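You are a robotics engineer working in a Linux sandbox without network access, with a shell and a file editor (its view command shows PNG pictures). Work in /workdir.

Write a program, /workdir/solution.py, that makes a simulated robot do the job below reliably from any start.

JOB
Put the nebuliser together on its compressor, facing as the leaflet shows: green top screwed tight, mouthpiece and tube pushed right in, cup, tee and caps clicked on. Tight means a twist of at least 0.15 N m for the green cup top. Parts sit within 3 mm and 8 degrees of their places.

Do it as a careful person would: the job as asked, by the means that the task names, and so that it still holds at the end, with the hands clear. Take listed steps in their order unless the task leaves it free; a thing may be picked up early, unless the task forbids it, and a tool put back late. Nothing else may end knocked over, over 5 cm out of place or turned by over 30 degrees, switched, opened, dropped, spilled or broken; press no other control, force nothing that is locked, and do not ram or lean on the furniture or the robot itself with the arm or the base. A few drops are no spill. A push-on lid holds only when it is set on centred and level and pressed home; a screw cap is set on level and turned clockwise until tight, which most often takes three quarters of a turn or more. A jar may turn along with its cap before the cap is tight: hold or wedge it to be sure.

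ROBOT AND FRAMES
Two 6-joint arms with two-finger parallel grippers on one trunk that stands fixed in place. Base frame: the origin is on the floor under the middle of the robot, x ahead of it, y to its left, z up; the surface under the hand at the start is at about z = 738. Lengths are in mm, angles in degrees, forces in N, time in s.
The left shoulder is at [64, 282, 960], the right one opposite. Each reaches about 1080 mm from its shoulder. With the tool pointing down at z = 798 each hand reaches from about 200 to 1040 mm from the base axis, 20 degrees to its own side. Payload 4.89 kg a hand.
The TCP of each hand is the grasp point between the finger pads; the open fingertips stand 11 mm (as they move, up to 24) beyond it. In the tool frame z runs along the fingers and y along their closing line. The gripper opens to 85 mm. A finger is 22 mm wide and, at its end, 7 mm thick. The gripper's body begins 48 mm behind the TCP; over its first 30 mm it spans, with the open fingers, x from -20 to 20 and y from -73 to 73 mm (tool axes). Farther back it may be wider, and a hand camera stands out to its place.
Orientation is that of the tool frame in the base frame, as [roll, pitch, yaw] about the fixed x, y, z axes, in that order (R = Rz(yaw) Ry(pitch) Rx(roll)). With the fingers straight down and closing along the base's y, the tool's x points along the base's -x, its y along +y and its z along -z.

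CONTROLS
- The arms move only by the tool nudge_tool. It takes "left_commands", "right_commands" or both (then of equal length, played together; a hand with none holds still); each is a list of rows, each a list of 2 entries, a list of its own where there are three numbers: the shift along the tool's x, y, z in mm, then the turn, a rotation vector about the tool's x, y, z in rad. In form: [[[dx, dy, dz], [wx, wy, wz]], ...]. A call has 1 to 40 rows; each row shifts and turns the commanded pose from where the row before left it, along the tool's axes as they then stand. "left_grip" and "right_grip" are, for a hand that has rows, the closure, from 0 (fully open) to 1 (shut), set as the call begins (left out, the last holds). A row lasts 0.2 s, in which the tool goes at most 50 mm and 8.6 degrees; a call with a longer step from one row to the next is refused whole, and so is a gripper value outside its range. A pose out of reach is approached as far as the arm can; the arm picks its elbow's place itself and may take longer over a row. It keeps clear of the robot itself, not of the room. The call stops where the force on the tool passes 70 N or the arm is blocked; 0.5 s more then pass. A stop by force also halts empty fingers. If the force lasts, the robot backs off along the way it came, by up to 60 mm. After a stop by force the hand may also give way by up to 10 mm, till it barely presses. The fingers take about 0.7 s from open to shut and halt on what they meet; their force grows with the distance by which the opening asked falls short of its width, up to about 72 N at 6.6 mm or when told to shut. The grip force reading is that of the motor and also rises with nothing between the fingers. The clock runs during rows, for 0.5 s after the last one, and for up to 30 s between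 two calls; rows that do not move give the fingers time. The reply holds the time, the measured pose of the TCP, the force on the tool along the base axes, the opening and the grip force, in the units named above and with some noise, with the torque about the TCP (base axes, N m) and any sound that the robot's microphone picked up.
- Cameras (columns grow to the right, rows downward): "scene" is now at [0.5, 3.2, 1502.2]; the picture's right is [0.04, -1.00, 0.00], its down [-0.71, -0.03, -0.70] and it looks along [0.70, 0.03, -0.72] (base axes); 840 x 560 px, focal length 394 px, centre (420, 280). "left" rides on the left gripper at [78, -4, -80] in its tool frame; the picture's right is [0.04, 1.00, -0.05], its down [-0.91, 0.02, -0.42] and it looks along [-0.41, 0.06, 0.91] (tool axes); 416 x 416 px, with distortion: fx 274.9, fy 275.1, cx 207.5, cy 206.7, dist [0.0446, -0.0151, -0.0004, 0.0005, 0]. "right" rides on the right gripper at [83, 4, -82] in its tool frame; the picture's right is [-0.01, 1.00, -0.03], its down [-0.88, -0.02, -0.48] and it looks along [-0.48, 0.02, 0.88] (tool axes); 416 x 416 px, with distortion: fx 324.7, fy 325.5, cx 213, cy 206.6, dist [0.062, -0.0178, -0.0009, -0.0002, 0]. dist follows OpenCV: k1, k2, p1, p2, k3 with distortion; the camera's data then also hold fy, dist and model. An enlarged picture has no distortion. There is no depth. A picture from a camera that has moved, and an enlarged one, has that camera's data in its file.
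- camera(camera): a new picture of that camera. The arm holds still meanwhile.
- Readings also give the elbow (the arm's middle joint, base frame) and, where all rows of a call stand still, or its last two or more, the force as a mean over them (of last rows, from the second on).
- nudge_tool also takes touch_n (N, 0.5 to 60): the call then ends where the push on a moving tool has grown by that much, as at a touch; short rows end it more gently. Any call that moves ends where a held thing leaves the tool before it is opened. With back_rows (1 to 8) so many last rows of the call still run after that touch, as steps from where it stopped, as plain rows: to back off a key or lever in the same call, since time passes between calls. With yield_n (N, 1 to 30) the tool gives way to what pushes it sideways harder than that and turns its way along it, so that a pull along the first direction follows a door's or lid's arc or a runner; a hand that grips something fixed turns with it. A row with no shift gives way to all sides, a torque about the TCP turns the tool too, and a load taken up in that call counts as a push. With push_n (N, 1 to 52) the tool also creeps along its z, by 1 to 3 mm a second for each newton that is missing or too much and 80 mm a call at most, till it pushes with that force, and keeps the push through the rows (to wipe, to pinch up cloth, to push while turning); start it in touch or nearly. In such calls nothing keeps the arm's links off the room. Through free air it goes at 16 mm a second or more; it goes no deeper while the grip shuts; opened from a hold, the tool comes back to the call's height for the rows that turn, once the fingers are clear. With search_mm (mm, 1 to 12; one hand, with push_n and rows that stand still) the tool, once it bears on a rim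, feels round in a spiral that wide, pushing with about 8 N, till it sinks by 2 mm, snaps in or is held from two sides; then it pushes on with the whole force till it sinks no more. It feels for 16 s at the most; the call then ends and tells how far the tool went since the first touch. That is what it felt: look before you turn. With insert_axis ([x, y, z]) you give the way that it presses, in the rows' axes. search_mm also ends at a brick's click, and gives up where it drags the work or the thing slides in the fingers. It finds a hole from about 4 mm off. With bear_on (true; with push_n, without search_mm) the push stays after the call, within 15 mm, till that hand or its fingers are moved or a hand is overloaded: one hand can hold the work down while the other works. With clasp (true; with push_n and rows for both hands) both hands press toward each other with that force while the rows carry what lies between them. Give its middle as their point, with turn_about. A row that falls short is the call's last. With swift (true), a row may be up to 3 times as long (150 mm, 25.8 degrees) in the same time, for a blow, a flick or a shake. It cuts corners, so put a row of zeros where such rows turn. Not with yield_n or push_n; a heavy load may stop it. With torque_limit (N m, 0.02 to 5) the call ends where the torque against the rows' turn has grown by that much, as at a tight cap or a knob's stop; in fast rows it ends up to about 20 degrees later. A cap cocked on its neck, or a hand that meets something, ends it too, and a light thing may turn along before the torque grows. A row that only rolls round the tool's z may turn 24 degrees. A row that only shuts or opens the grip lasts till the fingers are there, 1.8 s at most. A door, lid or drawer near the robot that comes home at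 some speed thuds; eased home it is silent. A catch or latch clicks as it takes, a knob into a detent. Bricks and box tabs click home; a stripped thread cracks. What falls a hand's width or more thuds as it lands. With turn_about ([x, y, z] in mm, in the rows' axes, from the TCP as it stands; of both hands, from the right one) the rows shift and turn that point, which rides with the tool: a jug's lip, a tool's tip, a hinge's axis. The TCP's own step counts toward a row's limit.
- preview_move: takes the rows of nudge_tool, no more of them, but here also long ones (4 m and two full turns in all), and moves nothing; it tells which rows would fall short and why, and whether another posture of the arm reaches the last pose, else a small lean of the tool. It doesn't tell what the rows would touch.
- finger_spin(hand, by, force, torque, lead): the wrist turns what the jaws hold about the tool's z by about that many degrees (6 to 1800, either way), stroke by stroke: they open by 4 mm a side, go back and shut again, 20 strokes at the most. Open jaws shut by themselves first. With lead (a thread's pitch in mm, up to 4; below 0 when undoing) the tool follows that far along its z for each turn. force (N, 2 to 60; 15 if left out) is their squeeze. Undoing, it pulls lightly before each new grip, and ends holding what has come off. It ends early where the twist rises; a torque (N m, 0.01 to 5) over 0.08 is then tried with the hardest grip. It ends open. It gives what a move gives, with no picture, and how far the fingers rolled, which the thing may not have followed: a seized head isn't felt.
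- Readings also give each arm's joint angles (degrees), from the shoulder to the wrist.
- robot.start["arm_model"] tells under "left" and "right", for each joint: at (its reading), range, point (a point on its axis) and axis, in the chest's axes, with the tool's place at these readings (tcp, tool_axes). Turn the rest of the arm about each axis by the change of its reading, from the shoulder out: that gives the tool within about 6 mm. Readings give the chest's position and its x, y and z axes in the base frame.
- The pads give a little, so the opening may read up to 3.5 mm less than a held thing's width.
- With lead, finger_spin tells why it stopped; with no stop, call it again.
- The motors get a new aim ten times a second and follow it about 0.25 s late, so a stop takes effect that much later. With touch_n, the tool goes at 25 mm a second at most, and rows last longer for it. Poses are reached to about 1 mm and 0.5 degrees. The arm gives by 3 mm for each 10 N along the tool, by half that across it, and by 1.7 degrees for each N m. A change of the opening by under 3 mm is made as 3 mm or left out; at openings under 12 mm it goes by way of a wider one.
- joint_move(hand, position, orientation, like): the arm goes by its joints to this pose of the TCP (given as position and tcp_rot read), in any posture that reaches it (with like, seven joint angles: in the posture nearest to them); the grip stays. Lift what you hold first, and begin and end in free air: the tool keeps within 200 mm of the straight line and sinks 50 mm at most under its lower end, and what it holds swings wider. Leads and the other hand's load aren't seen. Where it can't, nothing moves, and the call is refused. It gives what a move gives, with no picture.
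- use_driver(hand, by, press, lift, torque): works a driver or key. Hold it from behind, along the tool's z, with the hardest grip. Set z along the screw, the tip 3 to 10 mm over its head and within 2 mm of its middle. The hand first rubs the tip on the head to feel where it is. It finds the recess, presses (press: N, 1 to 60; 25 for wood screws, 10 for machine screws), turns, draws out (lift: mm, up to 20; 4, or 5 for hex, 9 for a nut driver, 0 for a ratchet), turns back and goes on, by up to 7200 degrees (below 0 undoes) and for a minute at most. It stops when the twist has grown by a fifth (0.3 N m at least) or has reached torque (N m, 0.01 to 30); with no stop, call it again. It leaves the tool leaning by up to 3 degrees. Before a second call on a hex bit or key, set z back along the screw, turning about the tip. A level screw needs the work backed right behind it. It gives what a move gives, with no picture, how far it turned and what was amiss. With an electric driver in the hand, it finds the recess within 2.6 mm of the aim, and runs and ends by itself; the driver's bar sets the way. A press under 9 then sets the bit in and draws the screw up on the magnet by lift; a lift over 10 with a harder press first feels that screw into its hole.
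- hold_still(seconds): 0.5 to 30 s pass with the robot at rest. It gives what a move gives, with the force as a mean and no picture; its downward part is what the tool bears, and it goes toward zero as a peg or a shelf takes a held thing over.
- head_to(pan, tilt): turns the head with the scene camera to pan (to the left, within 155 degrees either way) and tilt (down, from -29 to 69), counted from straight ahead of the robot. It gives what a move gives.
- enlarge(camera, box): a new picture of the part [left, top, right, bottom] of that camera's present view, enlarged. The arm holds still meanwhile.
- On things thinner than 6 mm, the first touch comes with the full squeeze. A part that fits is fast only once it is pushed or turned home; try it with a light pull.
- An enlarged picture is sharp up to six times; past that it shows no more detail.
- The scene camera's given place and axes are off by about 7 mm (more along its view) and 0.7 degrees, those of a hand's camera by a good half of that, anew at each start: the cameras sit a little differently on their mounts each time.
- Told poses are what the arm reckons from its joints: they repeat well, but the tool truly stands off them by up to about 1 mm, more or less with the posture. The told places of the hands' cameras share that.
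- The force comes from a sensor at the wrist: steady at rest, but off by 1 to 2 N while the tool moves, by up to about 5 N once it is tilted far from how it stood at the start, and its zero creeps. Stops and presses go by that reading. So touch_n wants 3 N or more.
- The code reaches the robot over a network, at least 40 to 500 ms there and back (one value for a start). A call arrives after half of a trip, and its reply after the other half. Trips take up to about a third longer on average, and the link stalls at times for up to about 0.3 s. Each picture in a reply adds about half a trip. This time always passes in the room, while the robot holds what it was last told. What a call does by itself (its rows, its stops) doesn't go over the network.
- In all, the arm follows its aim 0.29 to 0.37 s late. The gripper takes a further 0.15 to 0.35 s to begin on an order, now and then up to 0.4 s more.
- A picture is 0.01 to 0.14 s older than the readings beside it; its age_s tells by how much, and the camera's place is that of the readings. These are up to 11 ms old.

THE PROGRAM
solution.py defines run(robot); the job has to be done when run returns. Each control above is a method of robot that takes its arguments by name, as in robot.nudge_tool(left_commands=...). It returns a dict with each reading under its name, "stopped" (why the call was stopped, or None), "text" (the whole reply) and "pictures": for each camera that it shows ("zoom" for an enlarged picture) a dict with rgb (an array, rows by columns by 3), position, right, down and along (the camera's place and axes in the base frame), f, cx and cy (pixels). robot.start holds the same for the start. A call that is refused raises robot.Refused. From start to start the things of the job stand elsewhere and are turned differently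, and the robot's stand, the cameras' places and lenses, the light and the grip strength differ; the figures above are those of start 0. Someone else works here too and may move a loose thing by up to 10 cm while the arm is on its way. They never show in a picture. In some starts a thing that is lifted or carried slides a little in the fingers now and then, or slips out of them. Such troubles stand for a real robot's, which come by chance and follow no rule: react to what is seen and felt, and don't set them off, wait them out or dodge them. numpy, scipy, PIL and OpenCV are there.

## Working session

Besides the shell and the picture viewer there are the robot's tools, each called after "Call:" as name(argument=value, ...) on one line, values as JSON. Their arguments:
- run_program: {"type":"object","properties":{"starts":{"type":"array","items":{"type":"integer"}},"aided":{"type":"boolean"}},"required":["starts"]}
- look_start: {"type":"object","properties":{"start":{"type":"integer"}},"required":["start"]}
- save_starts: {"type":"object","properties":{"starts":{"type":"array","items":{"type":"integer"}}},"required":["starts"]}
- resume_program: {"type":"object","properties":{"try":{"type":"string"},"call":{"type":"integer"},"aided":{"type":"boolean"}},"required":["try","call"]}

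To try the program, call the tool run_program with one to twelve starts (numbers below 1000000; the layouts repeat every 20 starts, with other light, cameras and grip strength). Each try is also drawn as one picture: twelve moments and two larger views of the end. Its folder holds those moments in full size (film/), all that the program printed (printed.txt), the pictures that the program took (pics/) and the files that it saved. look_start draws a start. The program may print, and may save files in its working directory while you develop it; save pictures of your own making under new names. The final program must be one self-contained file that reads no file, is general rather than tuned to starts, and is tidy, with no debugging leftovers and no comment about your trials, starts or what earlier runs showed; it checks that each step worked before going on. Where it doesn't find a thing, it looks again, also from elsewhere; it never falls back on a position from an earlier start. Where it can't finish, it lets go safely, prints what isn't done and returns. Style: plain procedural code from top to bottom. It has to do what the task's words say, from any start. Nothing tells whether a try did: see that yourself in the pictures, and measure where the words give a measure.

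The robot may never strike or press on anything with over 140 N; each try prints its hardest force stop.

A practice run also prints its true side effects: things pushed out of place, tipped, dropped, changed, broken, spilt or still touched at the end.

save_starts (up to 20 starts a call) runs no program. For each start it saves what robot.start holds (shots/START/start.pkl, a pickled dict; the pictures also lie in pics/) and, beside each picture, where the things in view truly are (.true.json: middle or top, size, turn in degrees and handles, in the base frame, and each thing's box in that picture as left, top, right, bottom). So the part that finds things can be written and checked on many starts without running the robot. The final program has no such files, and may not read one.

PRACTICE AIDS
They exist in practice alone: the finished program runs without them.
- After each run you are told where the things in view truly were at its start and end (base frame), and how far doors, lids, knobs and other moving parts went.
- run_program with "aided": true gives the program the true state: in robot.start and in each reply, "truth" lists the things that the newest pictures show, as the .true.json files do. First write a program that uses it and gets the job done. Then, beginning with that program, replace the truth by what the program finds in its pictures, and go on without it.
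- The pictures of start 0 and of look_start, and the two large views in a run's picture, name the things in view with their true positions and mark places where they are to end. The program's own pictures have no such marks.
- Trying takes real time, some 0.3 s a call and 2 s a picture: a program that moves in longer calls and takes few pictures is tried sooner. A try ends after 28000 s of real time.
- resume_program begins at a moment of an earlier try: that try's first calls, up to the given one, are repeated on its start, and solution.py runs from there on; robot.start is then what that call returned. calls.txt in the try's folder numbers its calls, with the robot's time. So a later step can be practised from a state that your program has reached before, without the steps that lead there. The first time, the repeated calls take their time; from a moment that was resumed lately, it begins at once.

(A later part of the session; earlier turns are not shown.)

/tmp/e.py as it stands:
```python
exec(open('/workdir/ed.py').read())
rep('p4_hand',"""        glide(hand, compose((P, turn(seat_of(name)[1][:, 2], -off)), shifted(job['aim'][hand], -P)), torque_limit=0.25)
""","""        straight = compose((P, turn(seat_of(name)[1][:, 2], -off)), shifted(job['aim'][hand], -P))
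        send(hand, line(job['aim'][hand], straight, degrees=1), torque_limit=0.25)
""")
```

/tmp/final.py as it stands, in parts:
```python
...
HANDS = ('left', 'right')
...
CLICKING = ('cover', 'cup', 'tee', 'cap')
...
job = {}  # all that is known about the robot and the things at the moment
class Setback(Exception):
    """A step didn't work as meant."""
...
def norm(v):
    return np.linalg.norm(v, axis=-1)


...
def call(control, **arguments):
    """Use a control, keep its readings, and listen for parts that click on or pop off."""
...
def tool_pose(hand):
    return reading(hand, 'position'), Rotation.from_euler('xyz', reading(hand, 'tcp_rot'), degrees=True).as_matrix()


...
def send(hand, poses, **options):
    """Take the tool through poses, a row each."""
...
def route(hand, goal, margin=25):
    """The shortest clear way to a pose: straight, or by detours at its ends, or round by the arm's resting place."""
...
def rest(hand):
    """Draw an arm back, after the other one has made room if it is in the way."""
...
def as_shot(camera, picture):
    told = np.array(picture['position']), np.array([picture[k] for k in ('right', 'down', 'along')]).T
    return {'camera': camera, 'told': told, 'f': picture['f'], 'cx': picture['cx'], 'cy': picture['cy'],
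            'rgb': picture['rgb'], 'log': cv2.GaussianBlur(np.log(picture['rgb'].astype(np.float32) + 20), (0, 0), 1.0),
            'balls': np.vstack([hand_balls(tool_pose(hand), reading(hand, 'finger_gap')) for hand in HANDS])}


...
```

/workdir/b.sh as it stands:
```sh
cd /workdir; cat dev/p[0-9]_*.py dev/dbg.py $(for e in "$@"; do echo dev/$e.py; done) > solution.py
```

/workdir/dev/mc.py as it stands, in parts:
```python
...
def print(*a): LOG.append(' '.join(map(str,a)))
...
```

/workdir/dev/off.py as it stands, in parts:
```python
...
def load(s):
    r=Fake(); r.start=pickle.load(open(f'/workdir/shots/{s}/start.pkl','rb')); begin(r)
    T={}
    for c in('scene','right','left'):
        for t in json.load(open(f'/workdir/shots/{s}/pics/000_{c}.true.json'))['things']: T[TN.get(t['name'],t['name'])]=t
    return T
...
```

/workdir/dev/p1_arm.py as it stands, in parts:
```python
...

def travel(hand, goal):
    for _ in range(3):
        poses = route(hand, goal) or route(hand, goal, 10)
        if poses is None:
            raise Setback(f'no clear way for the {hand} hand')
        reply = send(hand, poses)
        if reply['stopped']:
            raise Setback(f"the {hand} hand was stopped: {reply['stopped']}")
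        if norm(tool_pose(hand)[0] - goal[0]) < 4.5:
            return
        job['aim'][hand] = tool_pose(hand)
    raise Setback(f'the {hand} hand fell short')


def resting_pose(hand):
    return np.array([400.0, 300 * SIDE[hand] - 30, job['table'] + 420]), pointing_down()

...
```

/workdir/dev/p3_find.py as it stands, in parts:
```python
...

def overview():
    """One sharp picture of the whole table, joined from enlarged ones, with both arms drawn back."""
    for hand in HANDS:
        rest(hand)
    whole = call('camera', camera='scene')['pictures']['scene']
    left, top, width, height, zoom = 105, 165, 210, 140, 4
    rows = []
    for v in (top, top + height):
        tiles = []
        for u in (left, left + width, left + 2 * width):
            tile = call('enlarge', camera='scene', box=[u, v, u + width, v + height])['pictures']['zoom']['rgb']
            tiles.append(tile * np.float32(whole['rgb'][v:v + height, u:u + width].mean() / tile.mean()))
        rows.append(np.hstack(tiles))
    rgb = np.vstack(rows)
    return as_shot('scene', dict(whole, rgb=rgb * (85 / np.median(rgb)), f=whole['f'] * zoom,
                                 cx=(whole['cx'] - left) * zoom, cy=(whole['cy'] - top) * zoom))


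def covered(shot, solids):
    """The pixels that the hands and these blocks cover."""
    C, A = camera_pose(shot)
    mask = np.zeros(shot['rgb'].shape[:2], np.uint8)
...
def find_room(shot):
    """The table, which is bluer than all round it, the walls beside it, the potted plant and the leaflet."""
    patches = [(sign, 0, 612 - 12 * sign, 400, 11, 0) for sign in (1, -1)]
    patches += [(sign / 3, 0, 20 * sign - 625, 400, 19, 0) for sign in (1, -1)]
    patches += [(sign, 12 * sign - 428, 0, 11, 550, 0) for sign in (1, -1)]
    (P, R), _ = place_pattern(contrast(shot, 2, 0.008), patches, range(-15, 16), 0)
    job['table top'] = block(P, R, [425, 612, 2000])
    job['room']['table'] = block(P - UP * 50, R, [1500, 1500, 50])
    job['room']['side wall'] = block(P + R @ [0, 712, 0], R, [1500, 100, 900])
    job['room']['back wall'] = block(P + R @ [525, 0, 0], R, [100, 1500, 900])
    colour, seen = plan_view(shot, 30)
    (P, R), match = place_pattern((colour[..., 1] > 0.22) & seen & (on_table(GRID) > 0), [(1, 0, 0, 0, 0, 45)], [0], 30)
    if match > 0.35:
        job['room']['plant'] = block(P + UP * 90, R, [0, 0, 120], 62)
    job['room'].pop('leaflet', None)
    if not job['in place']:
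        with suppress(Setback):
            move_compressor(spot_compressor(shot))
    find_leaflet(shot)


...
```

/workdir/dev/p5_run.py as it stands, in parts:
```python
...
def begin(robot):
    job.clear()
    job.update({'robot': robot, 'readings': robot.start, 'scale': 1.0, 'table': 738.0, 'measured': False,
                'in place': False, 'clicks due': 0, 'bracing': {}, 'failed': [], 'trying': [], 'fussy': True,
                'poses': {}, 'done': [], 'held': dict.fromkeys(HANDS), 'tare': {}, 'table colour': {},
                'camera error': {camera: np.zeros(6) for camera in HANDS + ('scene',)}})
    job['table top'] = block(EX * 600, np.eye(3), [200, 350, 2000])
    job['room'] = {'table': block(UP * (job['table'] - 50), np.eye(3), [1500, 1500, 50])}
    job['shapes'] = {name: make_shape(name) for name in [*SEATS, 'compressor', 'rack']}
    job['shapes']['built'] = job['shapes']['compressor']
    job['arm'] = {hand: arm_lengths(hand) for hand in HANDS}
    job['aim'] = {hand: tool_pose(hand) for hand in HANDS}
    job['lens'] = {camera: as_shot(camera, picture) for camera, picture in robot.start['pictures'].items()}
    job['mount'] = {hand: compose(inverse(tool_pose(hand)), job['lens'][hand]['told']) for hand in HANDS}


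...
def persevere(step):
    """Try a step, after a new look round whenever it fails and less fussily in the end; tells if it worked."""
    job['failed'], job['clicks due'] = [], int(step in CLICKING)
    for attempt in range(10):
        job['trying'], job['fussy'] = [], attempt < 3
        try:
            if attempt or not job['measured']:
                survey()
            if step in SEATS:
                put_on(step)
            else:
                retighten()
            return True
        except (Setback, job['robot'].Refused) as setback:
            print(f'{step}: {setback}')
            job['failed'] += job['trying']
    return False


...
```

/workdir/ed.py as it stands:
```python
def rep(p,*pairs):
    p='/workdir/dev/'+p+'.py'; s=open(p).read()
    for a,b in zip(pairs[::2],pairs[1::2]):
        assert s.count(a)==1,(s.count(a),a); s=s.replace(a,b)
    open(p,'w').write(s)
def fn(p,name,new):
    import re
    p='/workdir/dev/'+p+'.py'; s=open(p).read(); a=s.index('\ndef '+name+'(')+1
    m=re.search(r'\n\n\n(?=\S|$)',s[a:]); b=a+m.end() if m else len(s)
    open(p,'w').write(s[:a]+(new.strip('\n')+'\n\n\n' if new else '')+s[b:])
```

View /tmp/m.png

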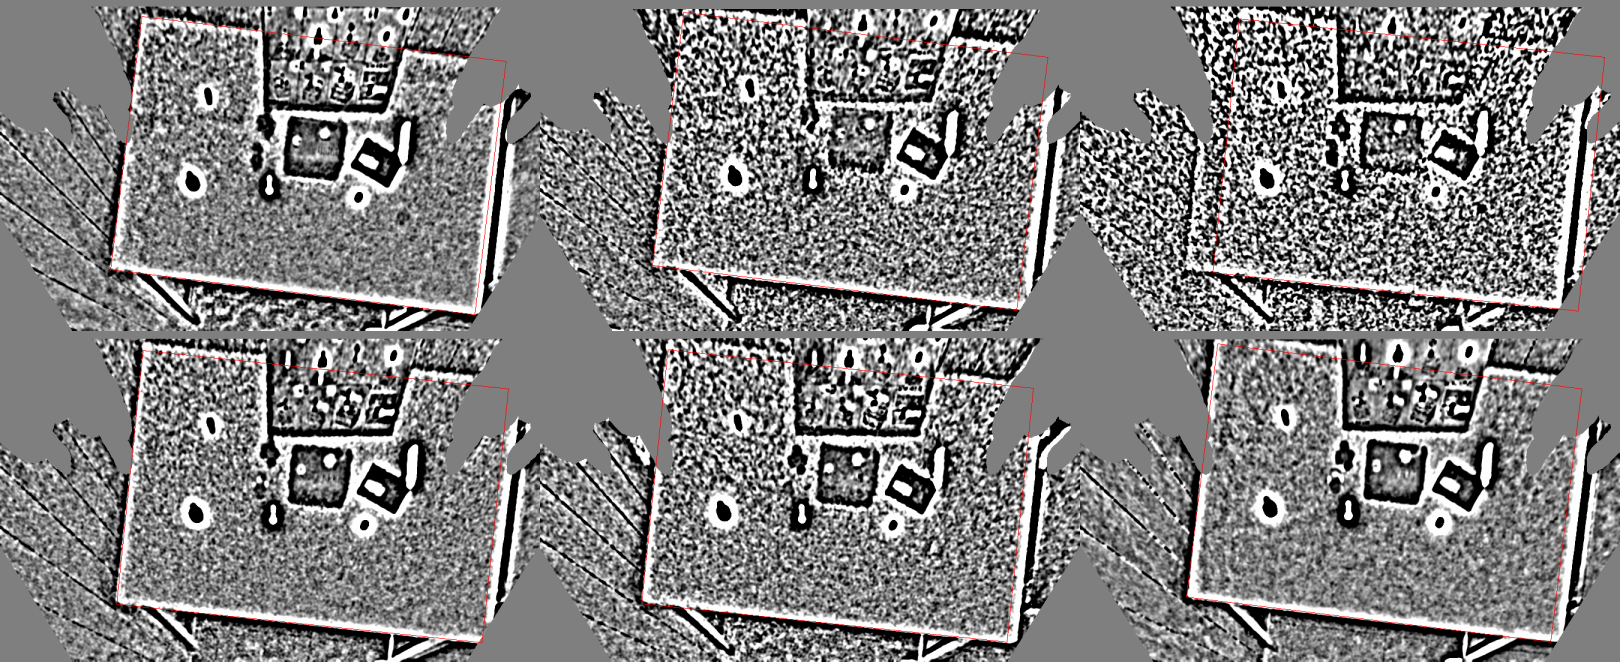

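```bash
cd /workdir && cat > /tmp/e50.py <<'E'
exec(open('/workdir/ed.py').read())
fn('p3_find','overview','''
def overview():
    """One sharp picture of the whole table, joined from enlarged ones, with both arms drawn back."""
    for hand in HANDS:
        rest(hand)
    whole = call('camera', camera='scene')['pictures']['scene']
    height = 2 * int(min(0.21 * whole['f'], whole['cx'] / 4.5))
    width = 3 * height // 2
    left, top = int(whole['cx'] - 1.5 * width), int(whole['cy'] - 0.74 * height)
    rows = []
    for v in (top, top + height):
        tiles = []
        for u in (left, left + width, left + 2 * width):
            tile = call('enlarge', camera='scene', box=[u, v, u + width, v + height])['pictures']['zoom']['rgb']
            tiles.append(tile * np.float32(whole['rgb'][v:v + height, u:u + width].mean() / tile.mean()))
        rows.append(np.hstack(tiles))
    rgb = np.vstack(rows)
    zoom = len(rgb) / (2 * height)
    return as_shot('scene', dict(whole, rgb=rgb * (85 / np.median(rgb)), f=whole['f'] * zoom,
                                 cx=(whole['cx'] - left) * zoom, cy=(whole['cy'] - top) * zoom))
''')
rep('p3_find','''    patches += [(sign, 12 * sign - 428, 0, 11, 550, 0) for sign in (1, -1)]
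''','''    patches += [(sign, 12 * sign - 428, 0, 11, 550, 0) for sign in (1, -1)]
    patches += [(sign / 3, 435 - 20 * sign, 0, 19, 550, 0) for sign in (1, -1)]
''')
fn('p1_arm','travel','''
def travel(hand, goal):
    """Go to a pose by a clear way; once a hand has met something unforeseen, both feel their way for a while."""
    for _ in range(3):
        poses = route(hand, goal) or route(hand, goal, 10)
        if poses is None:
            raise Setback(f'no clear way for the {hand} hand')
        reply = send(hand, poses, touch_n=20) if job['bumped'] else send(hand, poses)
        if reply['stopped']:
            job['bumped'] = True
            raise Setback(f"the {hand} hand was stopped: {reply['stopped']}")
        if norm(tool_pose(hand)[0] - goal[0]) < 4.5:
            return
        job['aim'][hand] = tool_pose(hand)
    raise Setback(f'the {hand} hand fell short')
''')
rep('p5_run',"job['failed'], job['clicks due'] = [], int(step in CLICKING)","job['failed'], job['bumped'], job['clicks due'] = [], False, int(step in CLICKING)",
"'poses': {}, 'done': [], 'held': dict.fromkeys(HANDS), 'tare': {}, 'table colour': {},",
"'bumped': False, 'poses': {}, 'done': [], 'held': dict.fromkeys(HANDS), 'tare': {}, 'table colour': {},")
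E
python3 /tmp/e50.py; cat dev/p[0-9]_*.py | awk 'length>120'; grep -n "bumped" dev/p*.py
python3 - <<'E'
import glob,json
# does enlarge keep f*zoom and size for non-integer zooms? look at earlier scene zooms with other boxes
import collections
for f in sorted(glob.glob('/workdir/runs/00*/pics/*zoom.json')+glob.glob('/workdir/runs/01[0-5]*/pics/*zoom.json')):
    j=json.load(open(f))
    if j['position'][2]>1450 and j['position'][0]<50: print(f,j['f'],j['cx'],j['cy'])
E
```

```text
dev/p1_arm.py:320:        reply = send(hand, poses, touch_n=20) if job['bumped'] else send(hand, poses)
dev/p1_arm.py:322:            job['bumped'] = True
dev/p5_run.py:7:                'bumped': False, 'poses': {}, 'done': [], 'held': dict.fromkeys(HANDS), 'tare': {}, 'table colour': {},
dev/p5_run.py:70:    job['failed'], job['bumped'], job['clicks due'] = [], False, int(step in CLICKING)
/workdir/runs/002_start0/pics/002_zoom.json 1764.4 341.6 739.2
/workdir/runs/002_start0/pics/003_zoom.json 3675.9 630.0 1446.7
/workdir/runs/002_start0/pics/004_zoom.json 3675.9 -116.7 1446.7
/workdir/runs/002_start0/pics/005_zoom.json 3675.9 630.0 980.0
/workdir/runs/002_start0/pics/006_zoom.json 3675.9 -116.7 933.3
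/workdir/runs/005_start2/pics/046_zoom.json 1303.5 251.5 377.1
/workdir/runs/005_start2/pics/049_zoom.json 1303.5 251.5 377.1
/workdir/runs/005_start2/pics/053_zoom.json 1303.5 251.5 377.1
/workdir/runs/005_start2/pics/057_zoom.json 1303.5 251.5 377.1
/workdir/runs/005_start2/pics/061_zoom.json 1303.5 251.5 377.1
/workdir/runs/005_start2/pics/064_zoom.json 1303.5 251.5 377.1
/workdir/runs/015_start12/pics/005_zoom.json 1322.5 1260.0 460.0
/workdir/runs/015_start12/pics/006_zoom.json 1322.5 420.0 460.0
/workdir/runs/015_start12/pics/007_zoom.json 1322.5 -420.0 460.0
/workdir/runs/015_start12/pics/008_zoom.json 1322.5 1260.0 -100.0
/workdir/runs/015_start12/pics/009_zoom.json 1322.5 420.0 -100.0
/workdir/runs/015_start12/pics/010_zoom.json 1322.5 -420.0 -100.0
/workdir/runs/015_start7/pics/006_zoom.json 1477.5 1260.0 460.0
/workdir/runs/015_start7/pics/007_zoom.json 1477.5 420.0 460.0
/workdir/runs/015_start7/pics/008_zoom.json 1477.5 -420.0 460.0
/workdir/runs/015_start7/pics/009_zoom.json 1477.5 1260.0 -100.0
/workdir/runs/015_start7/pics/010_zoom.json 1477.5 420.0 -100.0
/workdir/runs/015_start7/pics/011_zoom.json 1477.5 -420.0 -100.0
```

```bash
cd /workdir && python3 - <<'E'
import glob,json,re
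for d in sorted(glob.glob('shots/9??')):
    j=json.load(open(d+'/pics/000_scene.json')); s=int(d[6:]); print(s,s%20,j['f'],end=' | ')
E
cat > dev/e26.py <<'E'

_travel = travel
def travel(hand, goal):
    if abs(job['lens']['scene']['f'] - 435.5) < 0.06 and len(job['done']) in (2, 7):
        job['bumped'] = True
    return _travel(hand, goal)
E
sh b.sh e26; python3 -c "import solution"
```

```text
900 0 355.9 | 901 1 320.2 | 902 2 322.5 | 903 3 317.9 | 904 4 349.1 | 905 5 336.9 | 906 6 335.3 | 907 7 418.7 | 908 8 417.2 | 909 9 416.2 | 910 10 393.8 | 911 11 323.7 | 912 12 325.2 | 913 13 336.4 | 914 14 379.2 | 915 15 341.0 | 916 16 358.0 | 917 17 338.7 | 918 18 374.4 | 919 19 322.6 | 920 0 407.0 | 921 1 387.2 | 922 2 358.2 | 923 3 318.8 | 924 4 394.4 | 925 5 326.1 | 926 6 398.3 | 927 7 379.7 | 928 8 348.5 | 929 9 373.3 | 930 10 328.1 | 931 11 345.9 | 932 12 375.8 | 933 13 328.7 | 934 14 356.9 | 935 15 339.7 | 936 16 417.4 | 937 17 406.5 | 938 18 320.5 | 
```

Call:
run_program(starts=[328,908,909,907,936,937,914,921,935,931,920,903])

```text
start 328: the program ran to its end; ended at 1845 s after 1425 calls; force stops 0; side effects: none; picture: runs/041_start328/film.png
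truly, at the start (base frame, mm): nebuliser compressor middle [613.0, 60.0, 776.0], turned -106.0 degrees; felt filter middle [722.0, -304.0, 742.0], turned 88.0 degrees; blue jet baffle middle [415.0, 234.0, 754.0], turned 174.0 degrees; mouthpiece middle [518.0, -302.0, 744.0], turned 38.0 degrees; ribbed tube middle [790.0, -225.0, 745.0], turned 84.0 degrees; filter cover middle [455.0, -192.0, 744.0], turned -128.0 degrees; nebuliser cup middle [447.0, 173.0, 751.0], turned 8.0 degrees; green cup top middle [762.0, 103.0, 750.0], turned -3.0 degrees; white tee piece middle [531.0, 264.0, 746.0], turned 89.0 degrees; orange valve cap middle [781.0, 345.0, 738.0], turned 77.0 degrees; drying rack middle [679.0, -197.0, 740.0], turned -92.0 degrees
truly, at the end (base frame, mm): nebuliser compressor middle [610.0, 61.0, 776.0], turned -106.0 degrees; blue jet baffle middle [612.0, 85.0, 846.0], turned 175.0 degrees; mouthpiece middle [626.0, 128.0, 897.0], turned -107.0 degrees; ribbed tube middle [592.0, 18.0, 897.0], turned -107.0 degrees; filter cover middle [626.0, -5.0, 812.0], turned -106.0 degrees; nebuliser cup middle [612.0, 84.0, 832.0], turned -135.0 degrees; green cup top middle [612.0, 84.0, 864.0], turned -91.0 degrees; white tee piece middle [612.0, 84.0, 895.0], turned 73.0 degrees; orange valve cap middle [612.0, 84.0, 921.0], turned -127.0 degrees
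cup: the cup slipped out of the fingers
tee: the tee slipped out of the fingers
cap: the cap slipped out of the fingers
The nebuliser is put together.

start 908: the program ran to its end; ended at 1375 s after 1178 calls; force stops 0; side effects: none; picture: runs/041_start908/film.png
truly, at the start (base frame, mm): nebuliser compressor middle [613.0, 59.0, 776.0], turned -106.0 degrees; felt filter middle [722.0, -305.0, 742.0], turned 88.0 degrees; blue jet baffle middle [416.0, 234.0, 754.0], turned 174.0 degrees; mouthpiece middle [518.0, -302.0, 744.0], turned 38.0 degrees; ribbed tube middle [790.0, -225.0, 745.0], turned 84.0 degrees; filter cover middle [455.0, -192.0, 744.0], turned -128.0 degrees; nebuliser cup middle [447.0, 173.0, 751.0], turned 8.0 degrees; green cup top middle [762.0, 103.0, 750.0], turned -3.0 degrees; white tee piece middle [551.0, 244.0, 746.0], turned 81.0 degrees; orange valve cap middle [781.0, 345.0, 738.0], turned 76.0 degrees; drying rack middle [678.0, -197.0, 740.0], turned -92.0 degrees; nebuliser leaflet middle [966.0, -30.0, 864.0], turned -90.0 degrees
truly, at the end (base frame, mm): nebuliser compressor middle [613.0, 60.0, 776.0], turned -106.0 degrees; mouthpiece middle [628.0, 127.0, 897.0], turned -106.0 degrees; ribbed tube middle [596.0, 17.0, 897.0], turned -106.0 degrees; filter cover middle [629.0, -5.0, 812.0], turned -104.0 degrees; nebuliser cup middle [615.0, 84.0, 832.0], turned -38.0 degrees; green cup top middle [615.0, 84.0, 864.0], turned -83.0 degrees; white tee piece middle [615.0, 84.0, 895.0], turned 74.0 degrees; orange valve cap middle [615.0, 84.0, 921.0], turned 15.0 degrees
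tee: the tee slid in the fingers
cap: the cap slipped out of the fingers
The nebuliser is put together.

start 909: the program ran to its end; ended at 1104 s after 1041 calls; force stops 0; side effects: none; picture: runs/041_start909/film.png
truly, at the start (base frame, mm): nebuliser compressor middle [690.0, 18.0, 785.0], turned -23.0 degrees; felt filter middle [903.0, -115.0, 751.0], turned 179.0 degrees; blue jet baffle middle [800.0, 219.0, 763.0], turned 82.0 degrees; mouthpiece middle [628.0, -194.0, 754.0], turned 54.0 degrees; ribbed tube middle [774.0, -306.0, 758.0], turned -8.0 degrees; filter cover middle [553.0, 113.0, 753.0], turned -172.0 degrees; nebuliser cup middle [585.0, 278.0, 760.0], turned -175.0 degrees; green cup top middle [813.0, -151.0, 760.0], turned 110.0 degrees; white tee piece middle [687.0, 156.0, 755.0], turned 171.0 degrees; orange valve cap middle [656.0, 271.0, 748.0], turned -73.0 degrees; drying rack middle [700.0, -256.0, 750.0], turned -46.0 degrees
truly, at the end (base frame, mm): nebuliser compressor middle [689.0, 18.0, 785.0], turned -23.0 degrees; blue jet baffle middle [667.0, 23.0, 854.0], turned 63.0 degrees; mouthpiece middle [625.0, 40.0, 905.0], turned -23.0 degrees; ribbed tube middle [730.0, -4.0, 905.0], turned -23.0 degrees; filter cover middle [755.0, 26.0, 820.0], turned 160.0 degrees; nebuliser cup middle [666.0, 23.0, 840.0], turned 152.0 degrees; green cup top middle [666.0, 23.0, 873.0], turned 29.0 degrees; white tee piece middle [666.0, 23.0, 903.0], turned 158.0 degrees; orange valve cap middle [666.0, 23.0, 929.0], turned -94.0 degrees
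The nebuliser is put together.

start 907: the program ran to its end; ended at 1433 s after 1170 calls; force stops 0; side effects: none; picture: runs/041_start907/film.png
truly, at the start (base frame, mm): nebuliser compressor middle [636.0, -124.0, 794.0], turned -75.0 degrees; felt filter middle [645.0, 229.0, 757.0], turned 58.0 degrees; blue jet baffle middle [762.0, 302.0, 770.0], turned 85.0 degrees; mouthpiece middle [694.0, -349.0, 759.0], turned -70.0 degrees; ribbed tube middle [852.0, -434.0, 765.0], turned -180.0 degrees; filter cover middle [604.0, -418.0, 759.0], turned -79.0 degrees; nebuliser cup middle [652.0, 287.0, 766.0], turned -25.0 degrees; green cup top middle [644.0, 43.0, 766.0], turned 76.0 degrees; white tee piece middle [756.0, 71.0, 761.0], turned -31.0 degrees; orange valve cap middle [644.0, -260.0, 753.0], turned -73.0 degrees; drying rack middle [804.0, -399.0, 755.0], turned -38.0 degrees
truly, at the end (base frame, mm): nebuliser compressor middle [636.0, -125.0, 794.0], turned -74.0 degrees; felt filter middle [688.0, -177.0, 831.0], turned -1.0 degrees; blue jet baffle middle [624.0, -101.0, 871.0], turned -33.0 degrees; mouthpiece middle [611.0, -53.0, 927.0], turned -75.0 degrees; ribbed tube middle [644.0, -175.0, 927.0], turned -75.0 degrees; filter cover middle [688.0, -176.0, 833.0], turned -75.0 degrees; nebuliser cup middle [624.0, -101.0, 855.0], turned -34.0 degrees; green cup top middle [624.0, -101.0, 891.0], turned -176.0 degrees; white tee piece middle [624.0, -101.0, 925.0], turned 105.0 degrees; orange valve cap middle [624.0, -101.0, 953.0], turned -146.0 degrees
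The nebuliser is put together.

start 936: the program ran to its end; ended at 1358 s after 1115 calls; force stops 0; side effects: none; picture: runs/041_start936/film.png
truly, at the start (base frame, mm): nebuliser compressor middle [667.0, -128.0, 785.0], turned -8.0 degrees; felt filter middle [758.0, 147.0, 751.0], turned 49.0 degrees; blue jet baffle middle [841.0, -41.0, 762.0], turned -127.0 degrees; mouthpiece middle [779.0, -197.0, 753.0], turned -102.0 degrees; ribbed tube middle [746.0, -315.0, 753.0], turned 86.0 degrees; filter cover middle [463.0, -64.0, 753.0], turned 69.0 degrees; nebuliser cup middle [702.0, 58.0, 760.0], turned -109.0 degrees; green cup top middle [624.0, 172.0, 759.0], turned 80.0 degrees; white tee piece middle [602.0, 293.0, 769.0], turned -175.0 degrees; orange valve cap middle [669.0, -242.0, 747.0], turned -103.0 degrees; drying rack middle [658.0, -355.0, 749.0], turned -79.0 degrees
truly, at the end (base frame, mm): nebuliser compressor middle [667.0, -134.0, 785.0], turned -8.0 degrees; felt filter middle [730.0, -109.0, 819.0], turned 25.0 degrees; blue jet baffle middle [643.0, -135.0, 855.0], turned -135.0 degrees; mouthpiece middle [599.0, -127.0, 907.0], turned -9.0 degrees; ribbed tube middle [713.0, -145.0, 907.0], turned -9.0 degrees; filter cover middle [730.0, -109.0, 821.0], turned -8.0 degrees; nebuliser cup middle [643.0, -135.0, 841.0], turned -70.0 degrees; green cup top middle [643.0, -135.0, 874.0], turned -14.0 degrees; white tee piece middle [643.0, -135.0, 905.0], turned 171.0 degrees; orange valve cap middle [643.0, -135.0, 931.0], turned -138.0 degrees
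The nebuliser is put together.

start 937: the program ran to its end; ended at 1520 s after 1280 calls; force stops 0; side effects: none; picture: runs/041_start937/film.png
truly, at the start (base frame, mm): nebuliser compressor middle [685.0, 6.0, 794.0], turned 124.0 degrees; felt filter middle [857.0, 83.0, 759.0], turned 54.0 degrees; blue jet baffle middle [845.0, 133.0, 771.0], turned 112.0 degrees; mouthpiece middle [833.0, -56.0, 761.0], turned 83.0 degrees; ribbed tube middle [912.0, -176.0, 762.0], turned 51.0 degrees; filter cover middle [492.0, -2.0, 761.0], turned -145.0 degrees; nebuliser cup middle [710.0, 444.0, 768.0], turned 177.0 degrees; green cup top middle [566.0, 153.0, 768.0], turned 45.0 degrees; white tee piece middle [655.0, 226.0, 763.0], turned 65.0 degrees; orange valve cap middle [754.0, 258.0, 755.0], turned -163.0 degrees; drying rack middle [774.0, -216.0, 757.0], turned -81.0 degrees
truly, at the end (base frame, mm): nebuliser compressor middle [686.0, 7.0, 794.0], turned 124.0 degrees; felt filter middle [624.0, 38.0, 830.0], turned 44.0 degrees; blue jet baffle middle [704.0, -11.0, 868.0], turned 86.0 degrees; mouthpiece middle [730.0, -50.0, 921.0], turned 124.0 degrees; ribbed tube middle [663.0, 49.0, 921.0], turned 124.0 degrees; filter cover middle [623.0, 38.0, 832.0], turned -56.0 degrees; nebuliser cup middle [704.0, -11.0, 853.0], turned -174.0 degrees; green cup top middle [704.0, -11.0, 887.0], turned 130.0 degrees; white tee piece middle [704.0, -11.0, 919.0], turned 124.0 degrees; orange valve cap middle [704.0, -11.0, 946.0], turned 172.0 degrees
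The nebuliser is put together.

start 914: the program ran to its end; ended at 1284 s after 1084 calls; force stops 0; side effects: none; picture: runs/041_start914/film.png
truly, at the start (base frame, mm): nebuliser compressor middle [615.0, 40.0, 788.0], turned -80.0 degrees; felt filter middle [768.0, -40.0, 751.0], turned -88.0 degrees; blue jet baffle middle [420.0, 209.0, 764.0], turned 165.0 degrees; mouthpiece middle [690.0, -113.0, 759.0], turned 5.0 degrees; ribbed tube middle [827.0, -249.0, 754.0], turned 50.0 degrees; filter cover middle [550.0, -143.0, 753.0], turned 2.0 degrees; nebuliser cup middle [721.0, 168.0, 761.0], turned -93.0 degrees; green cup top middle [535.0, 418.0, 761.0], turned 57.0 degrees; white tee piece middle [701.0, 279.0, 756.0], turned -129.0 degrees; orange valve cap middle [622.0, 215.0, 747.0], turned -89.0 degrees; drying rack middle [710.0, -162.0, 749.0], turned -57.0 degrees
truly, at the end (base frame, mm): nebuliser compressor middle [614.0, 40.0, 788.0], turned -80.0 degrees; felt filter middle [659.0, -16.0, 824.0], turned -78.0 degrees; blue jet baffle middle [604.0, 64.0, 863.0], turned 160.0 degrees; mouthpiece middle [597.0, 112.0, 918.0], turned -81.0 degrees; ribbed tube middle [618.0, -10.0, 919.0], turned -80.0 degrees; filter cover middle [659.0, -16.0, 826.0], turned -77.0 degrees; nebuliser cup middle [605.0, 64.0, 848.0], turned -52.0 degrees; green cup top middle [605.0, 64.0, 883.0], turned 93.0 degrees; white tee piece middle [605.0, 64.0, 916.0], turned -80.0 degrees; orange valve cap middle [605.0, 64.0, 944.0], turned -109.0 degrees
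The nebuliser is put together.

start 921: the program ran to its end; ended at 1661 s after 1085 calls; force stops 0; side effects: none; picture: runs/041_start921/film.png
truly, at the start (base frame, mm): nebuliser compressor middle [636.0, -14.0, 795.0], turned -98.0 degrees; felt filter middle [474.0, -253.0, 760.0], turned 64.0 degrees; blue jet baffle middle [434.0, 100.0, 772.0], turned -17.0 degrees; mouthpiece middle [486.0, -133.0, 762.0], turned 138.0 degrees; ribbed tube middle [591.0, -374.0, 763.0], turned -34.0 degrees; filter cover middle [638.0, -148.0, 762.0], turned 89.0 degrees; nebuliser cup middle [752.0, 131.0, 769.0], turned 1.0 degrees; green cup top middle [439.0, 295.0, 769.0], turned -26.0 degrees; white tee piece middle [648.0, 196.0, 779.0], turned -62.0 degrees; orange valve cap middle [561.0, 225.0, 756.0], turned 163.0 degrees; drying rack middle [689.0, -263.0, 758.0], turned 102.0 degrees; cactus middle [929.0, -450.0, 830.0], turned -91.0 degrees; nebuliser leaflet middle [910.0, -52.0, 889.0], turned -92.0 degrees
truly, at the end (base frame, mm): nebuliser compressor middle [636.0, -14.0, 795.0], turned -99.0 degrees; mouthpiece middle [643.0, 56.0, 919.0], turned -99.0 degrees; ribbed tube middle [625.0, -60.0, 919.0], turned -99.0 degrees; filter cover middle [660.0, -78.0, 831.0], turned 81.0 degrees; nebuliser cup middle [636.0, 11.0, 852.0], turned 155.0 degrees; green cup top middle [636.0, 11.0, 885.0], turned 82.0 degrees; white tee piece middle [636.0, 11.0, 917.0], turned -99.0 degrees; orange valve cap middle [636.0, 11.0, 943.0], turned 139.0 degrees
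The nebuliser is put together.

start 935: the program ran to its end; ended at 1608 s after 1163 calls; force stops 0; side effects: none; picture: runs/041_start935/film.png
truly, at the start (base frame, mm): nebuliser compressor middle [618.0, -19.0, 791.0], turned -173.0 degrees; felt filter middle [765.0, 177.0, 758.0], turned -111.0 degrees; blue jet baffle middle [468.0, 196.0, 769.0], turned -157.0 degrees; mouthpiece middle [668.0, -278.0, 764.0], turned -21.0 degrees; ribbed tube middle [831.0, -278.0, 760.0], turned -179.0 degrees; filter cover middle [722.0, -114.0, 759.0], turned 19.0 degrees; nebuliser cup middle [504.0, 294.0, 766.0], turned 41.0 degrees; green cup top middle [382.0, 226.0, 766.0], turned -40.0 degrees; white tee piece middle [576.0, 165.0, 761.0], turned -104.0 degrees; orange valve cap middle [460.0, -132.0, 754.0], turned 95.0 degrees; drying rack middle [700.0, -231.0, 756.0], turned -82.0 degrees; nebuliser leaflet middle [916.0, 142.0, 878.0], turned -93.0 degrees
truly, at the end (base frame, mm): nebuliser compressor middle [619.0, -15.0, 791.0], turned -177.0 degrees; felt filter middle [563.0, -51.0, 824.0], turned -138.0 degrees; mouthpiece middle [687.0, -7.0, 911.0], turned -178.0 degrees; ribbed tube middle [573.0, -13.0, 911.0], turned -177.0 degrees; filter cover middle [563.0, -51.0, 826.0], turned 0.0 degrees; nebuliser cup middle [642.0, -9.0, 846.0], turned 143.0 degrees; green cup top middle [642.0, -9.0, 878.0], turned 174.0 degrees; white tee piece middle [642.0, -9.0, 909.0], turned -178.0 degrees; orange valve cap middle [642.0, -9.0, 934.0], turned 98.0 degrees
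tee: the tee slipped out of the fingers
The nebuliser is put together.

start 931: the program ran to its end; ended at 1515 s after 1135 calls; force stops 0; side effects: none; picture: runs/041_start931/film.png
truly, at the start (base frame, mm): nebuliser compressor middle [600.0, 13.0, 790.0], turned -7.0 degrees; felt filter middle [610.0, 186.0, 756.0], turned -69.0 degrees; blue jet baffle middle [720.0, 185.0, 768.0], turned -146.0 degrees; mouthpiece middle [629.0, -147.0, 759.0], turned -109.0 degrees; ribbed tube middle [887.0, -257.0, 759.0], turned -112.0 degrees; filter cover middle [722.0, -115.0, 758.0], turned -93.0 degrees; nebuliser cup middle [564.0, 378.0, 765.0], turned -165.0 degrees; green cup top middle [504.0, -157.0, 765.0], turned -4.0 degrees; white tee piece middle [812.0, 176.0, 760.0], turned -127.0 degrees; orange valve cap middle [738.0, 232.0, 753.0], turned -156.0 degrees; drying rack middle [742.0, -244.0, 754.0], turned -109.0 degrees
truly, at the end (base frame, mm): nebuliser compressor middle [613.0, 86.0, 790.0], turned -7.0 degrees; felt filter middle [675.0, 112.0, 824.0], turned -1.0 degrees; blue jet baffle middle [589.0, 85.0, 860.0], turned 155.0 degrees; mouthpiece middle [544.0, 91.0, 911.0], turned -7.0 degrees; ribbed tube middle [659.0, 76.0, 912.0], turned -7.0 degrees; filter cover middle [675.0, 112.0, 826.0], turned -9.0 degrees; nebuliser cup middle [589.0, 85.0, 846.0], turned 87.0 degrees; green cup top middle [589.0, 85.0, 879.0], turned 131.0 degrees; white tee piece middle [589.0, 85.0, 909.0], turned 173.0 degrees; orange valve cap middle [589.0, 85.0, 935.0], turned -177.0 degrees
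filter: the compressor is not measured well
The nebuliser is put together.

start 920: the program ran to its end; ended at 1361 s after 1136 calls; force stops 0; side effects: none; picture: runs/041_start920/film.png
truly, at the start (base frame, mm): nebuliser compressor middle [735.0, -4.0, 781.0], turned -109.0 degrees; felt filter middle [886.0, 236.0, 747.0], turned -35.0 degrees; blue jet baffle middle [629.0, 154.0, 759.0], turned -164.0 degrees; mouthpiece middle [805.0, -335.0, 754.0], turned 44.0 degrees; ribbed tube middle [781.0, -188.0, 750.0], turned 7.0 degrees; filter cover middle [615.0, -249.0, 749.0], turned 155.0 degrees; nebuliser cup middle [609.0, -12.0, 756.0], turned 95.0 degrees; green cup top middle [605.0, 326.0, 756.0], turned -103.0 degrees; white tee piece middle [892.0, 160.0, 751.0], turned 73.0 degrees; orange valve cap middle [852.0, -136.0, 744.0], turned 153.0 degrees; drying rack middle [851.0, -331.0, 746.0], turned -94.0 degrees
truly, at the end (base frame, mm): nebuliser compressor middle [735.0, -5.0, 781.0], turned -111.0 degrees; felt filter middle [745.0, -71.0, 814.0], turned -56.0 degrees; blue jet baffle middle [740.0, 18.0, 850.0], turned -170.0 degrees; mouthpiece middle [756.0, 59.0, 900.0], turned -112.0 degrees; ribbed tube middle [715.0, -46.0, 900.0], turned -112.0 degrees; filter cover middle [745.0, -70.0, 816.0], turned -112.0 degrees; nebuliser cup middle [740.0, 18.0, 836.0], turned 75.0 degrees; green cup top middle [740.0, 18.0, 868.0], turned 83.0 degrees; white tee piece middle [740.0, 18.0, 898.0], turned 68.0 degrees; orange valve cap middle [740.0, 18.0, 923.0], turned 163.0 degrees
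The nebuliser is put together.

start 903: the program ran to its end; ended at 1270 s after 1160 calls; force stops 0; side effects: none; picture: runs/041_start903/film.png
truly, at the start (base frame, mm): nebuliser compressor middle [709.0, 54.0, 792.0], turned 107.0 degrees; felt filter middle [762.0, 352.0, 755.0], turned 63.0 degrees; blue jet baffle middle [483.0, 100.0, 768.0], turned -85.0 degrees; mouthpiece middle [707.0, -112.0, 757.0], turned -135.0 degrees; ribbed tube middle [878.0, -236.0, 758.0], turned 106.0 degrees; filter cover middle [670.0, 412.0, 757.0], turned -89.0 degrees; nebuliser cup middle [435.0, 212.0, 765.0], turned 16.0 degrees; green cup top middle [686.0, 279.0, 764.0], turned 96.0 degrees; white tee piece middle [794.0, 293.0, 759.0], turned -102.0 degrees; orange valve cap middle [559.0, 122.0, 751.0], turned 7.0 degrees; drying rack middle [685.0, -220.0, 753.0], turned -57.0 degrees
truly, at the end (base frame, mm): nebuliser compressor middle [710.0, 55.0, 792.0], turned 106.0 degrees; felt filter middle [657.0, 106.0, 829.0], turned 34.0 degrees; mouthpiece middle [735.0, -16.0, 925.0], turned 106.0 degrees; ribbed tube middle [702.0, 105.0, 924.0], turned 105.0 degrees; filter cover middle [658.0, 106.0, 831.0], turned -74.0 degrees; nebuliser cup middle [722.0, 31.0, 853.0], turned -23.0 degrees; green cup top middle [722.0, 31.0, 889.0], turned -57.0 degrees; white tee piece middle [722.0, 31.0, 922.0], turned -74.0 degrees; orange valve cap middle [722.0, 31.0, 951.0], turned 8.0 degrees
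The nebuliser is put together.
```

```bash
cd /workdir && cat dev/p[0-9]_*.py > keep/src041.py && python3 - <<'E'
import glob,pickle,re,numpy as np
for f in sorted(glob.glob('/workdir/runs/041*/job_filter.pkl')):
    st=int(re.findall(r'start(\d+)',f)[0]); j=pickle.load(open(f,'rb'))
    m,R,h,_=j['table top']; L=open(f.replace('job_filter.pkl','log.txt')).read().split('\n')
    rolls=[l for l in L if l.startswith('    roll')]
    ins=[l.split("'")[0][-48:] for l in L if 'fit inspect filter' in l][:1]
    lf=j['room'].get('leaflet')
    print(st,st%20,m[:2],round(np.degrees(np.arctan2(R[1,0],R[0,0]))),sorted(j['room']),'rack' in j['poses'],rolls[-1].split()[3],ins, sum('snap' in l for l in L), sum('pop' in l for l in L), sum('thud' in l for l in L))
E
```

```text
328 8 [668.  76.] 5 ['back wall', 'leaflet', 'plant', 'side wall', 'table'] True 0.49 ['.5] 0.69 [-0.   0.  -0.1] ax [-0.  0.] yaw -59.6'] 4 0 0
903 3 [714.  36.] 1 ['back wall', 'leaflet', 'plant', 'side wall', 'table'] True 0.75 ['6] 0.66 [-0.2  0.  -0.3] ax [-0.1 -0. ] yaw 45.8'] 4 0 0
907 7 [ 754. -114.] -7 ['back wall', 'leaflet', 'side wall', 'table'] True 0.71 ['5] 0.67 [ 0.2 -0.   0.2] ax [ 0.1 -0.1] yaw 15.8'] 4 0 0
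908 8 [672.  70.] 6 ['back wall', 'leaflet', 'plant', 'side wall', 'table'] True 0.70 ['] 0.69 [-0.  -0.1 -0.4] ax [-0.  -0.1] yaw -60.1'] 4 0 1
909 9 [762.  12.] -1 ['back wall', 'leaflet', 'plant', 'side wall', 'table'] True 0.77 ['0.5] 0.69 [ 0.2  0.  -0.1] ax [0.1 0. ] yaw 46.0'] 4 0 0
914 14 [668.  52.] 4 ['back wall', 'leaflet', 'plant', 'side wall', 'table'] True 0.71 ['] 0.64 [-0.1 -0.1  0.5] ax [-0.2 -0.1] yaw -89.5'] 4 0 0
920 0 [810. -18.] -3 ['back wall', 'leaflet', 'plant', 'side wall', 'table'] True 0.69 ['] 0.64 [ 0.1 -0.  -0.2] ax [ 0.1 -0. ] yaw -89.0'] 4 0 0
921 1 [652.   4.] -3 ['back wall', 'leaflet', 'plant', 'side wall', 'table'] True 0.75 ['] 0.71 [-0.2 -0.  -0.3] ax [-0.2  0.1] yaw -59.6'] 4 0 0
931 11 [702.   8.] -2 ['back wall', 'leaflet', 'plant', 'side wall', 'table'] True 0.66 ['0.6] 0.67 [-0.1  0.1 -0.5] ax [-0. -0.] yaw 75.5'] 4 0 0
935 15 [636.  16.] 3 ['back wall', 'leaflet', 'plant', 'side wall', 'table'] True 0.66 ['] 0.65 [ 0.2 -0.  -0.4] ax [ 0.1 -0. ] yaw -29.2'] 4 0 0
936 16 [676. -92.] -5 ['back wall', 'leaflet', 'side wall', 'table'] True 0.49 ['] 0.66 [-0.1  0.  -0.5] ax [-0.1  0. ] yaw -14.4'] 4 0 0
937 17 [714.  40.] 4 ['back wall', 'leaflet', 'plant', 'side wall', 'table'] True 0.45 ['3] 0.64 [ 0.1 -0.2 -0.1] ax [ 0.1 -0.1] yaw 45.3'] 4 0 0
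```

View /workdir/runs/041_start328/film.png

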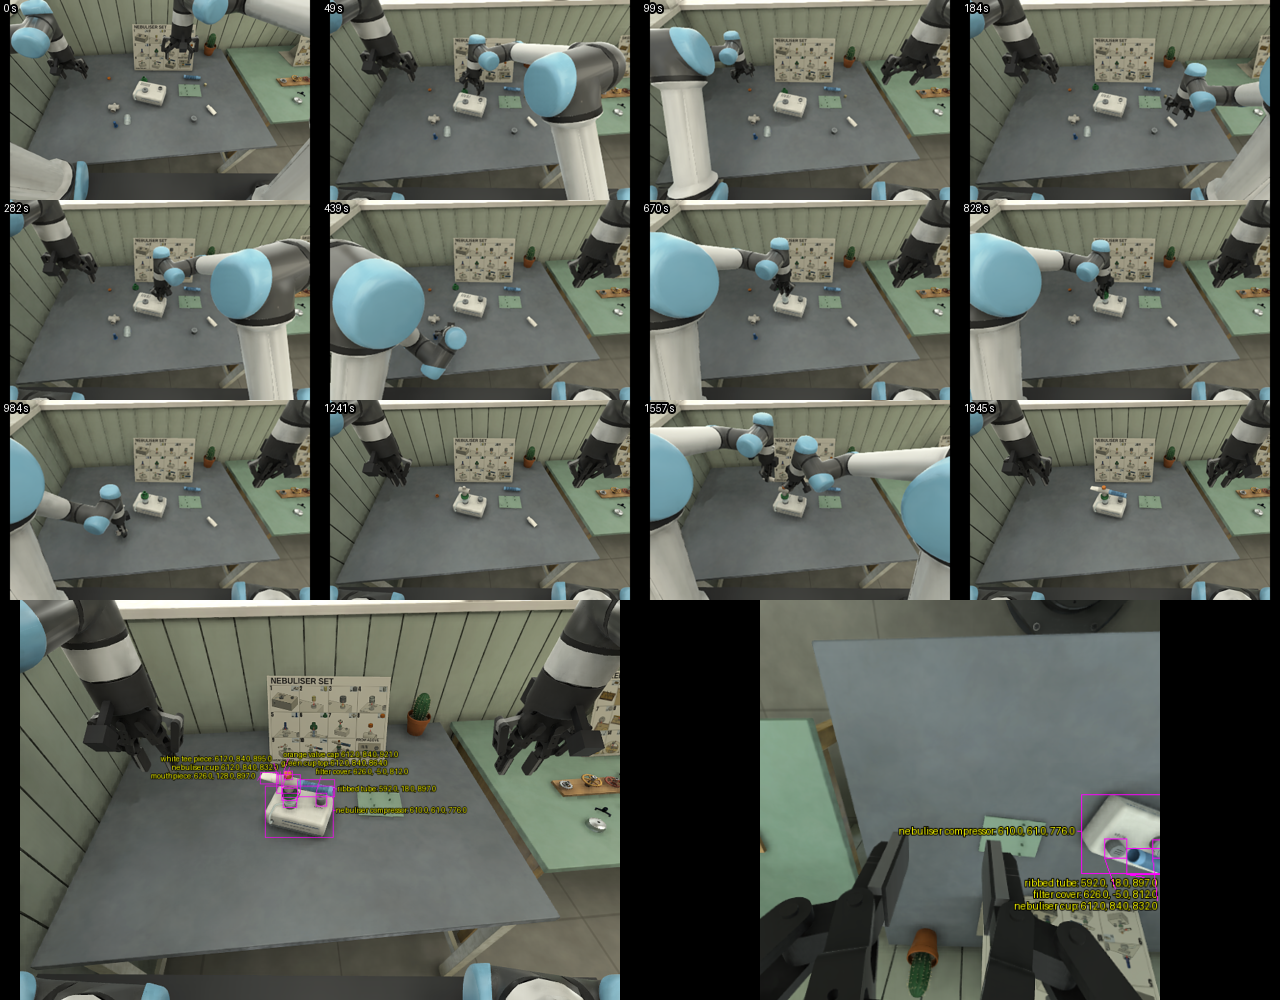

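```bash
cd /workdir && cat > /tmp/w4.py <<'E'
import glob,pickle,re,numpy as np,cv2,json
np.set_printoptions(precision=0,suppress=True,linewidth=170)
T={}
for f in sorted(glob.glob('/workdir/runs/0[34]*/job_filter.pkl')):
    st=int(re.findall(r'start(\d+)',f)[0]); j=pickle.load(open(f,'rb'))
    m,R,h,_=j['table top']; p=j['room'].get('plant')
    T.setdefault(st%20,[]).append(None if p is None else (p[0][:2],((p[0]-m)@R)[:2]))
for L in sorted(T):
    ok=[t for t in T[L] if t]; print(L,len(ok),'/',len(T[L]),*( (np.median([t[0] for t in ok],0),np.ptp([t[0] for t in ok],axis=0),np.median([t[1] for t in ok],0)) if ok else ()))
W=pickle.load(open('/tmp/wholes.pkl','rb'))
miss=[L for L in sorted(T) if None in T[L]]
ims=[]
for L in miss:
    st=[s for s in W if s%20==L][-1]
    a=cv2.imread(W[st][1].replace('.json','.png'))[60:340,360:840]; b=cv2.imread(re.sub(r'0\d\d_scene.json','000_scene.png',W[st][1]))[60:340,360:840]
    ims.append(np.vstack([a,b]))
cv2.imwrite('/tmp/m.png',cv2.resize(np.hstack(ims),None,fx=min(1,3.6/len(ims)),fy=min(1,3.6/len(ims)),interpolation=cv2.INTER_AREA)); print(miss)
E
python3 /tmp/w4.py
```

```text
0 2 / 2 [1045. -562.] [22.  4.] [ 270. -534.]
1 4 / 4 [ 927. -455.] [14.  8.] [ 286. -445.]
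2 4 / 4 [1113. -434.] [30. 12.] [ 373. -482.]
3 4 / 4 [1013. -397.] [10. 10.] [ 294. -437.]
4 1 / 1 [1096. -452.] [0. 0.] [ 282. -492.]
5 1 / 1 [1082. -472.] [0. 0.] [ 350. -496.]
6 0 / 4
7 0 / 4
8 5 / 5 [1090. -400.] [ 8. 12.] [ 372. -506.]
9 3 / 3 [1104. -556.] [2. 4.] [ 354. -564.]
10 3 / 3 [ 980. -568.] [20.  6.] [ 275. -451.]
11 2 / 2 [ 991. -439.] [18.  6.] [ 203. -440.]
12 3 / 3 [1088. -604.] [48. 16.] [ 357. -539.]
13 1 / 1 [1120. -446.] [0. 0.] [ 381. -475.]
14 4 / 4 [ 940. -434.] [10. 20.] [ 246. -511.]
15 5 / 5 [ 936. -484.] [12. 12.] [ 262. -508.]
16 0 / 7
17 4 / 4 [1087. -415.] [18. 12.] [ 340. -480.]
18 3 / 3 [1050. -450.] [8. 6.] [ 288. -445.]
19 3 / 3 [1156. -390.] [22.  0.] [ 373. -452.]
[6, 7, 16]
```

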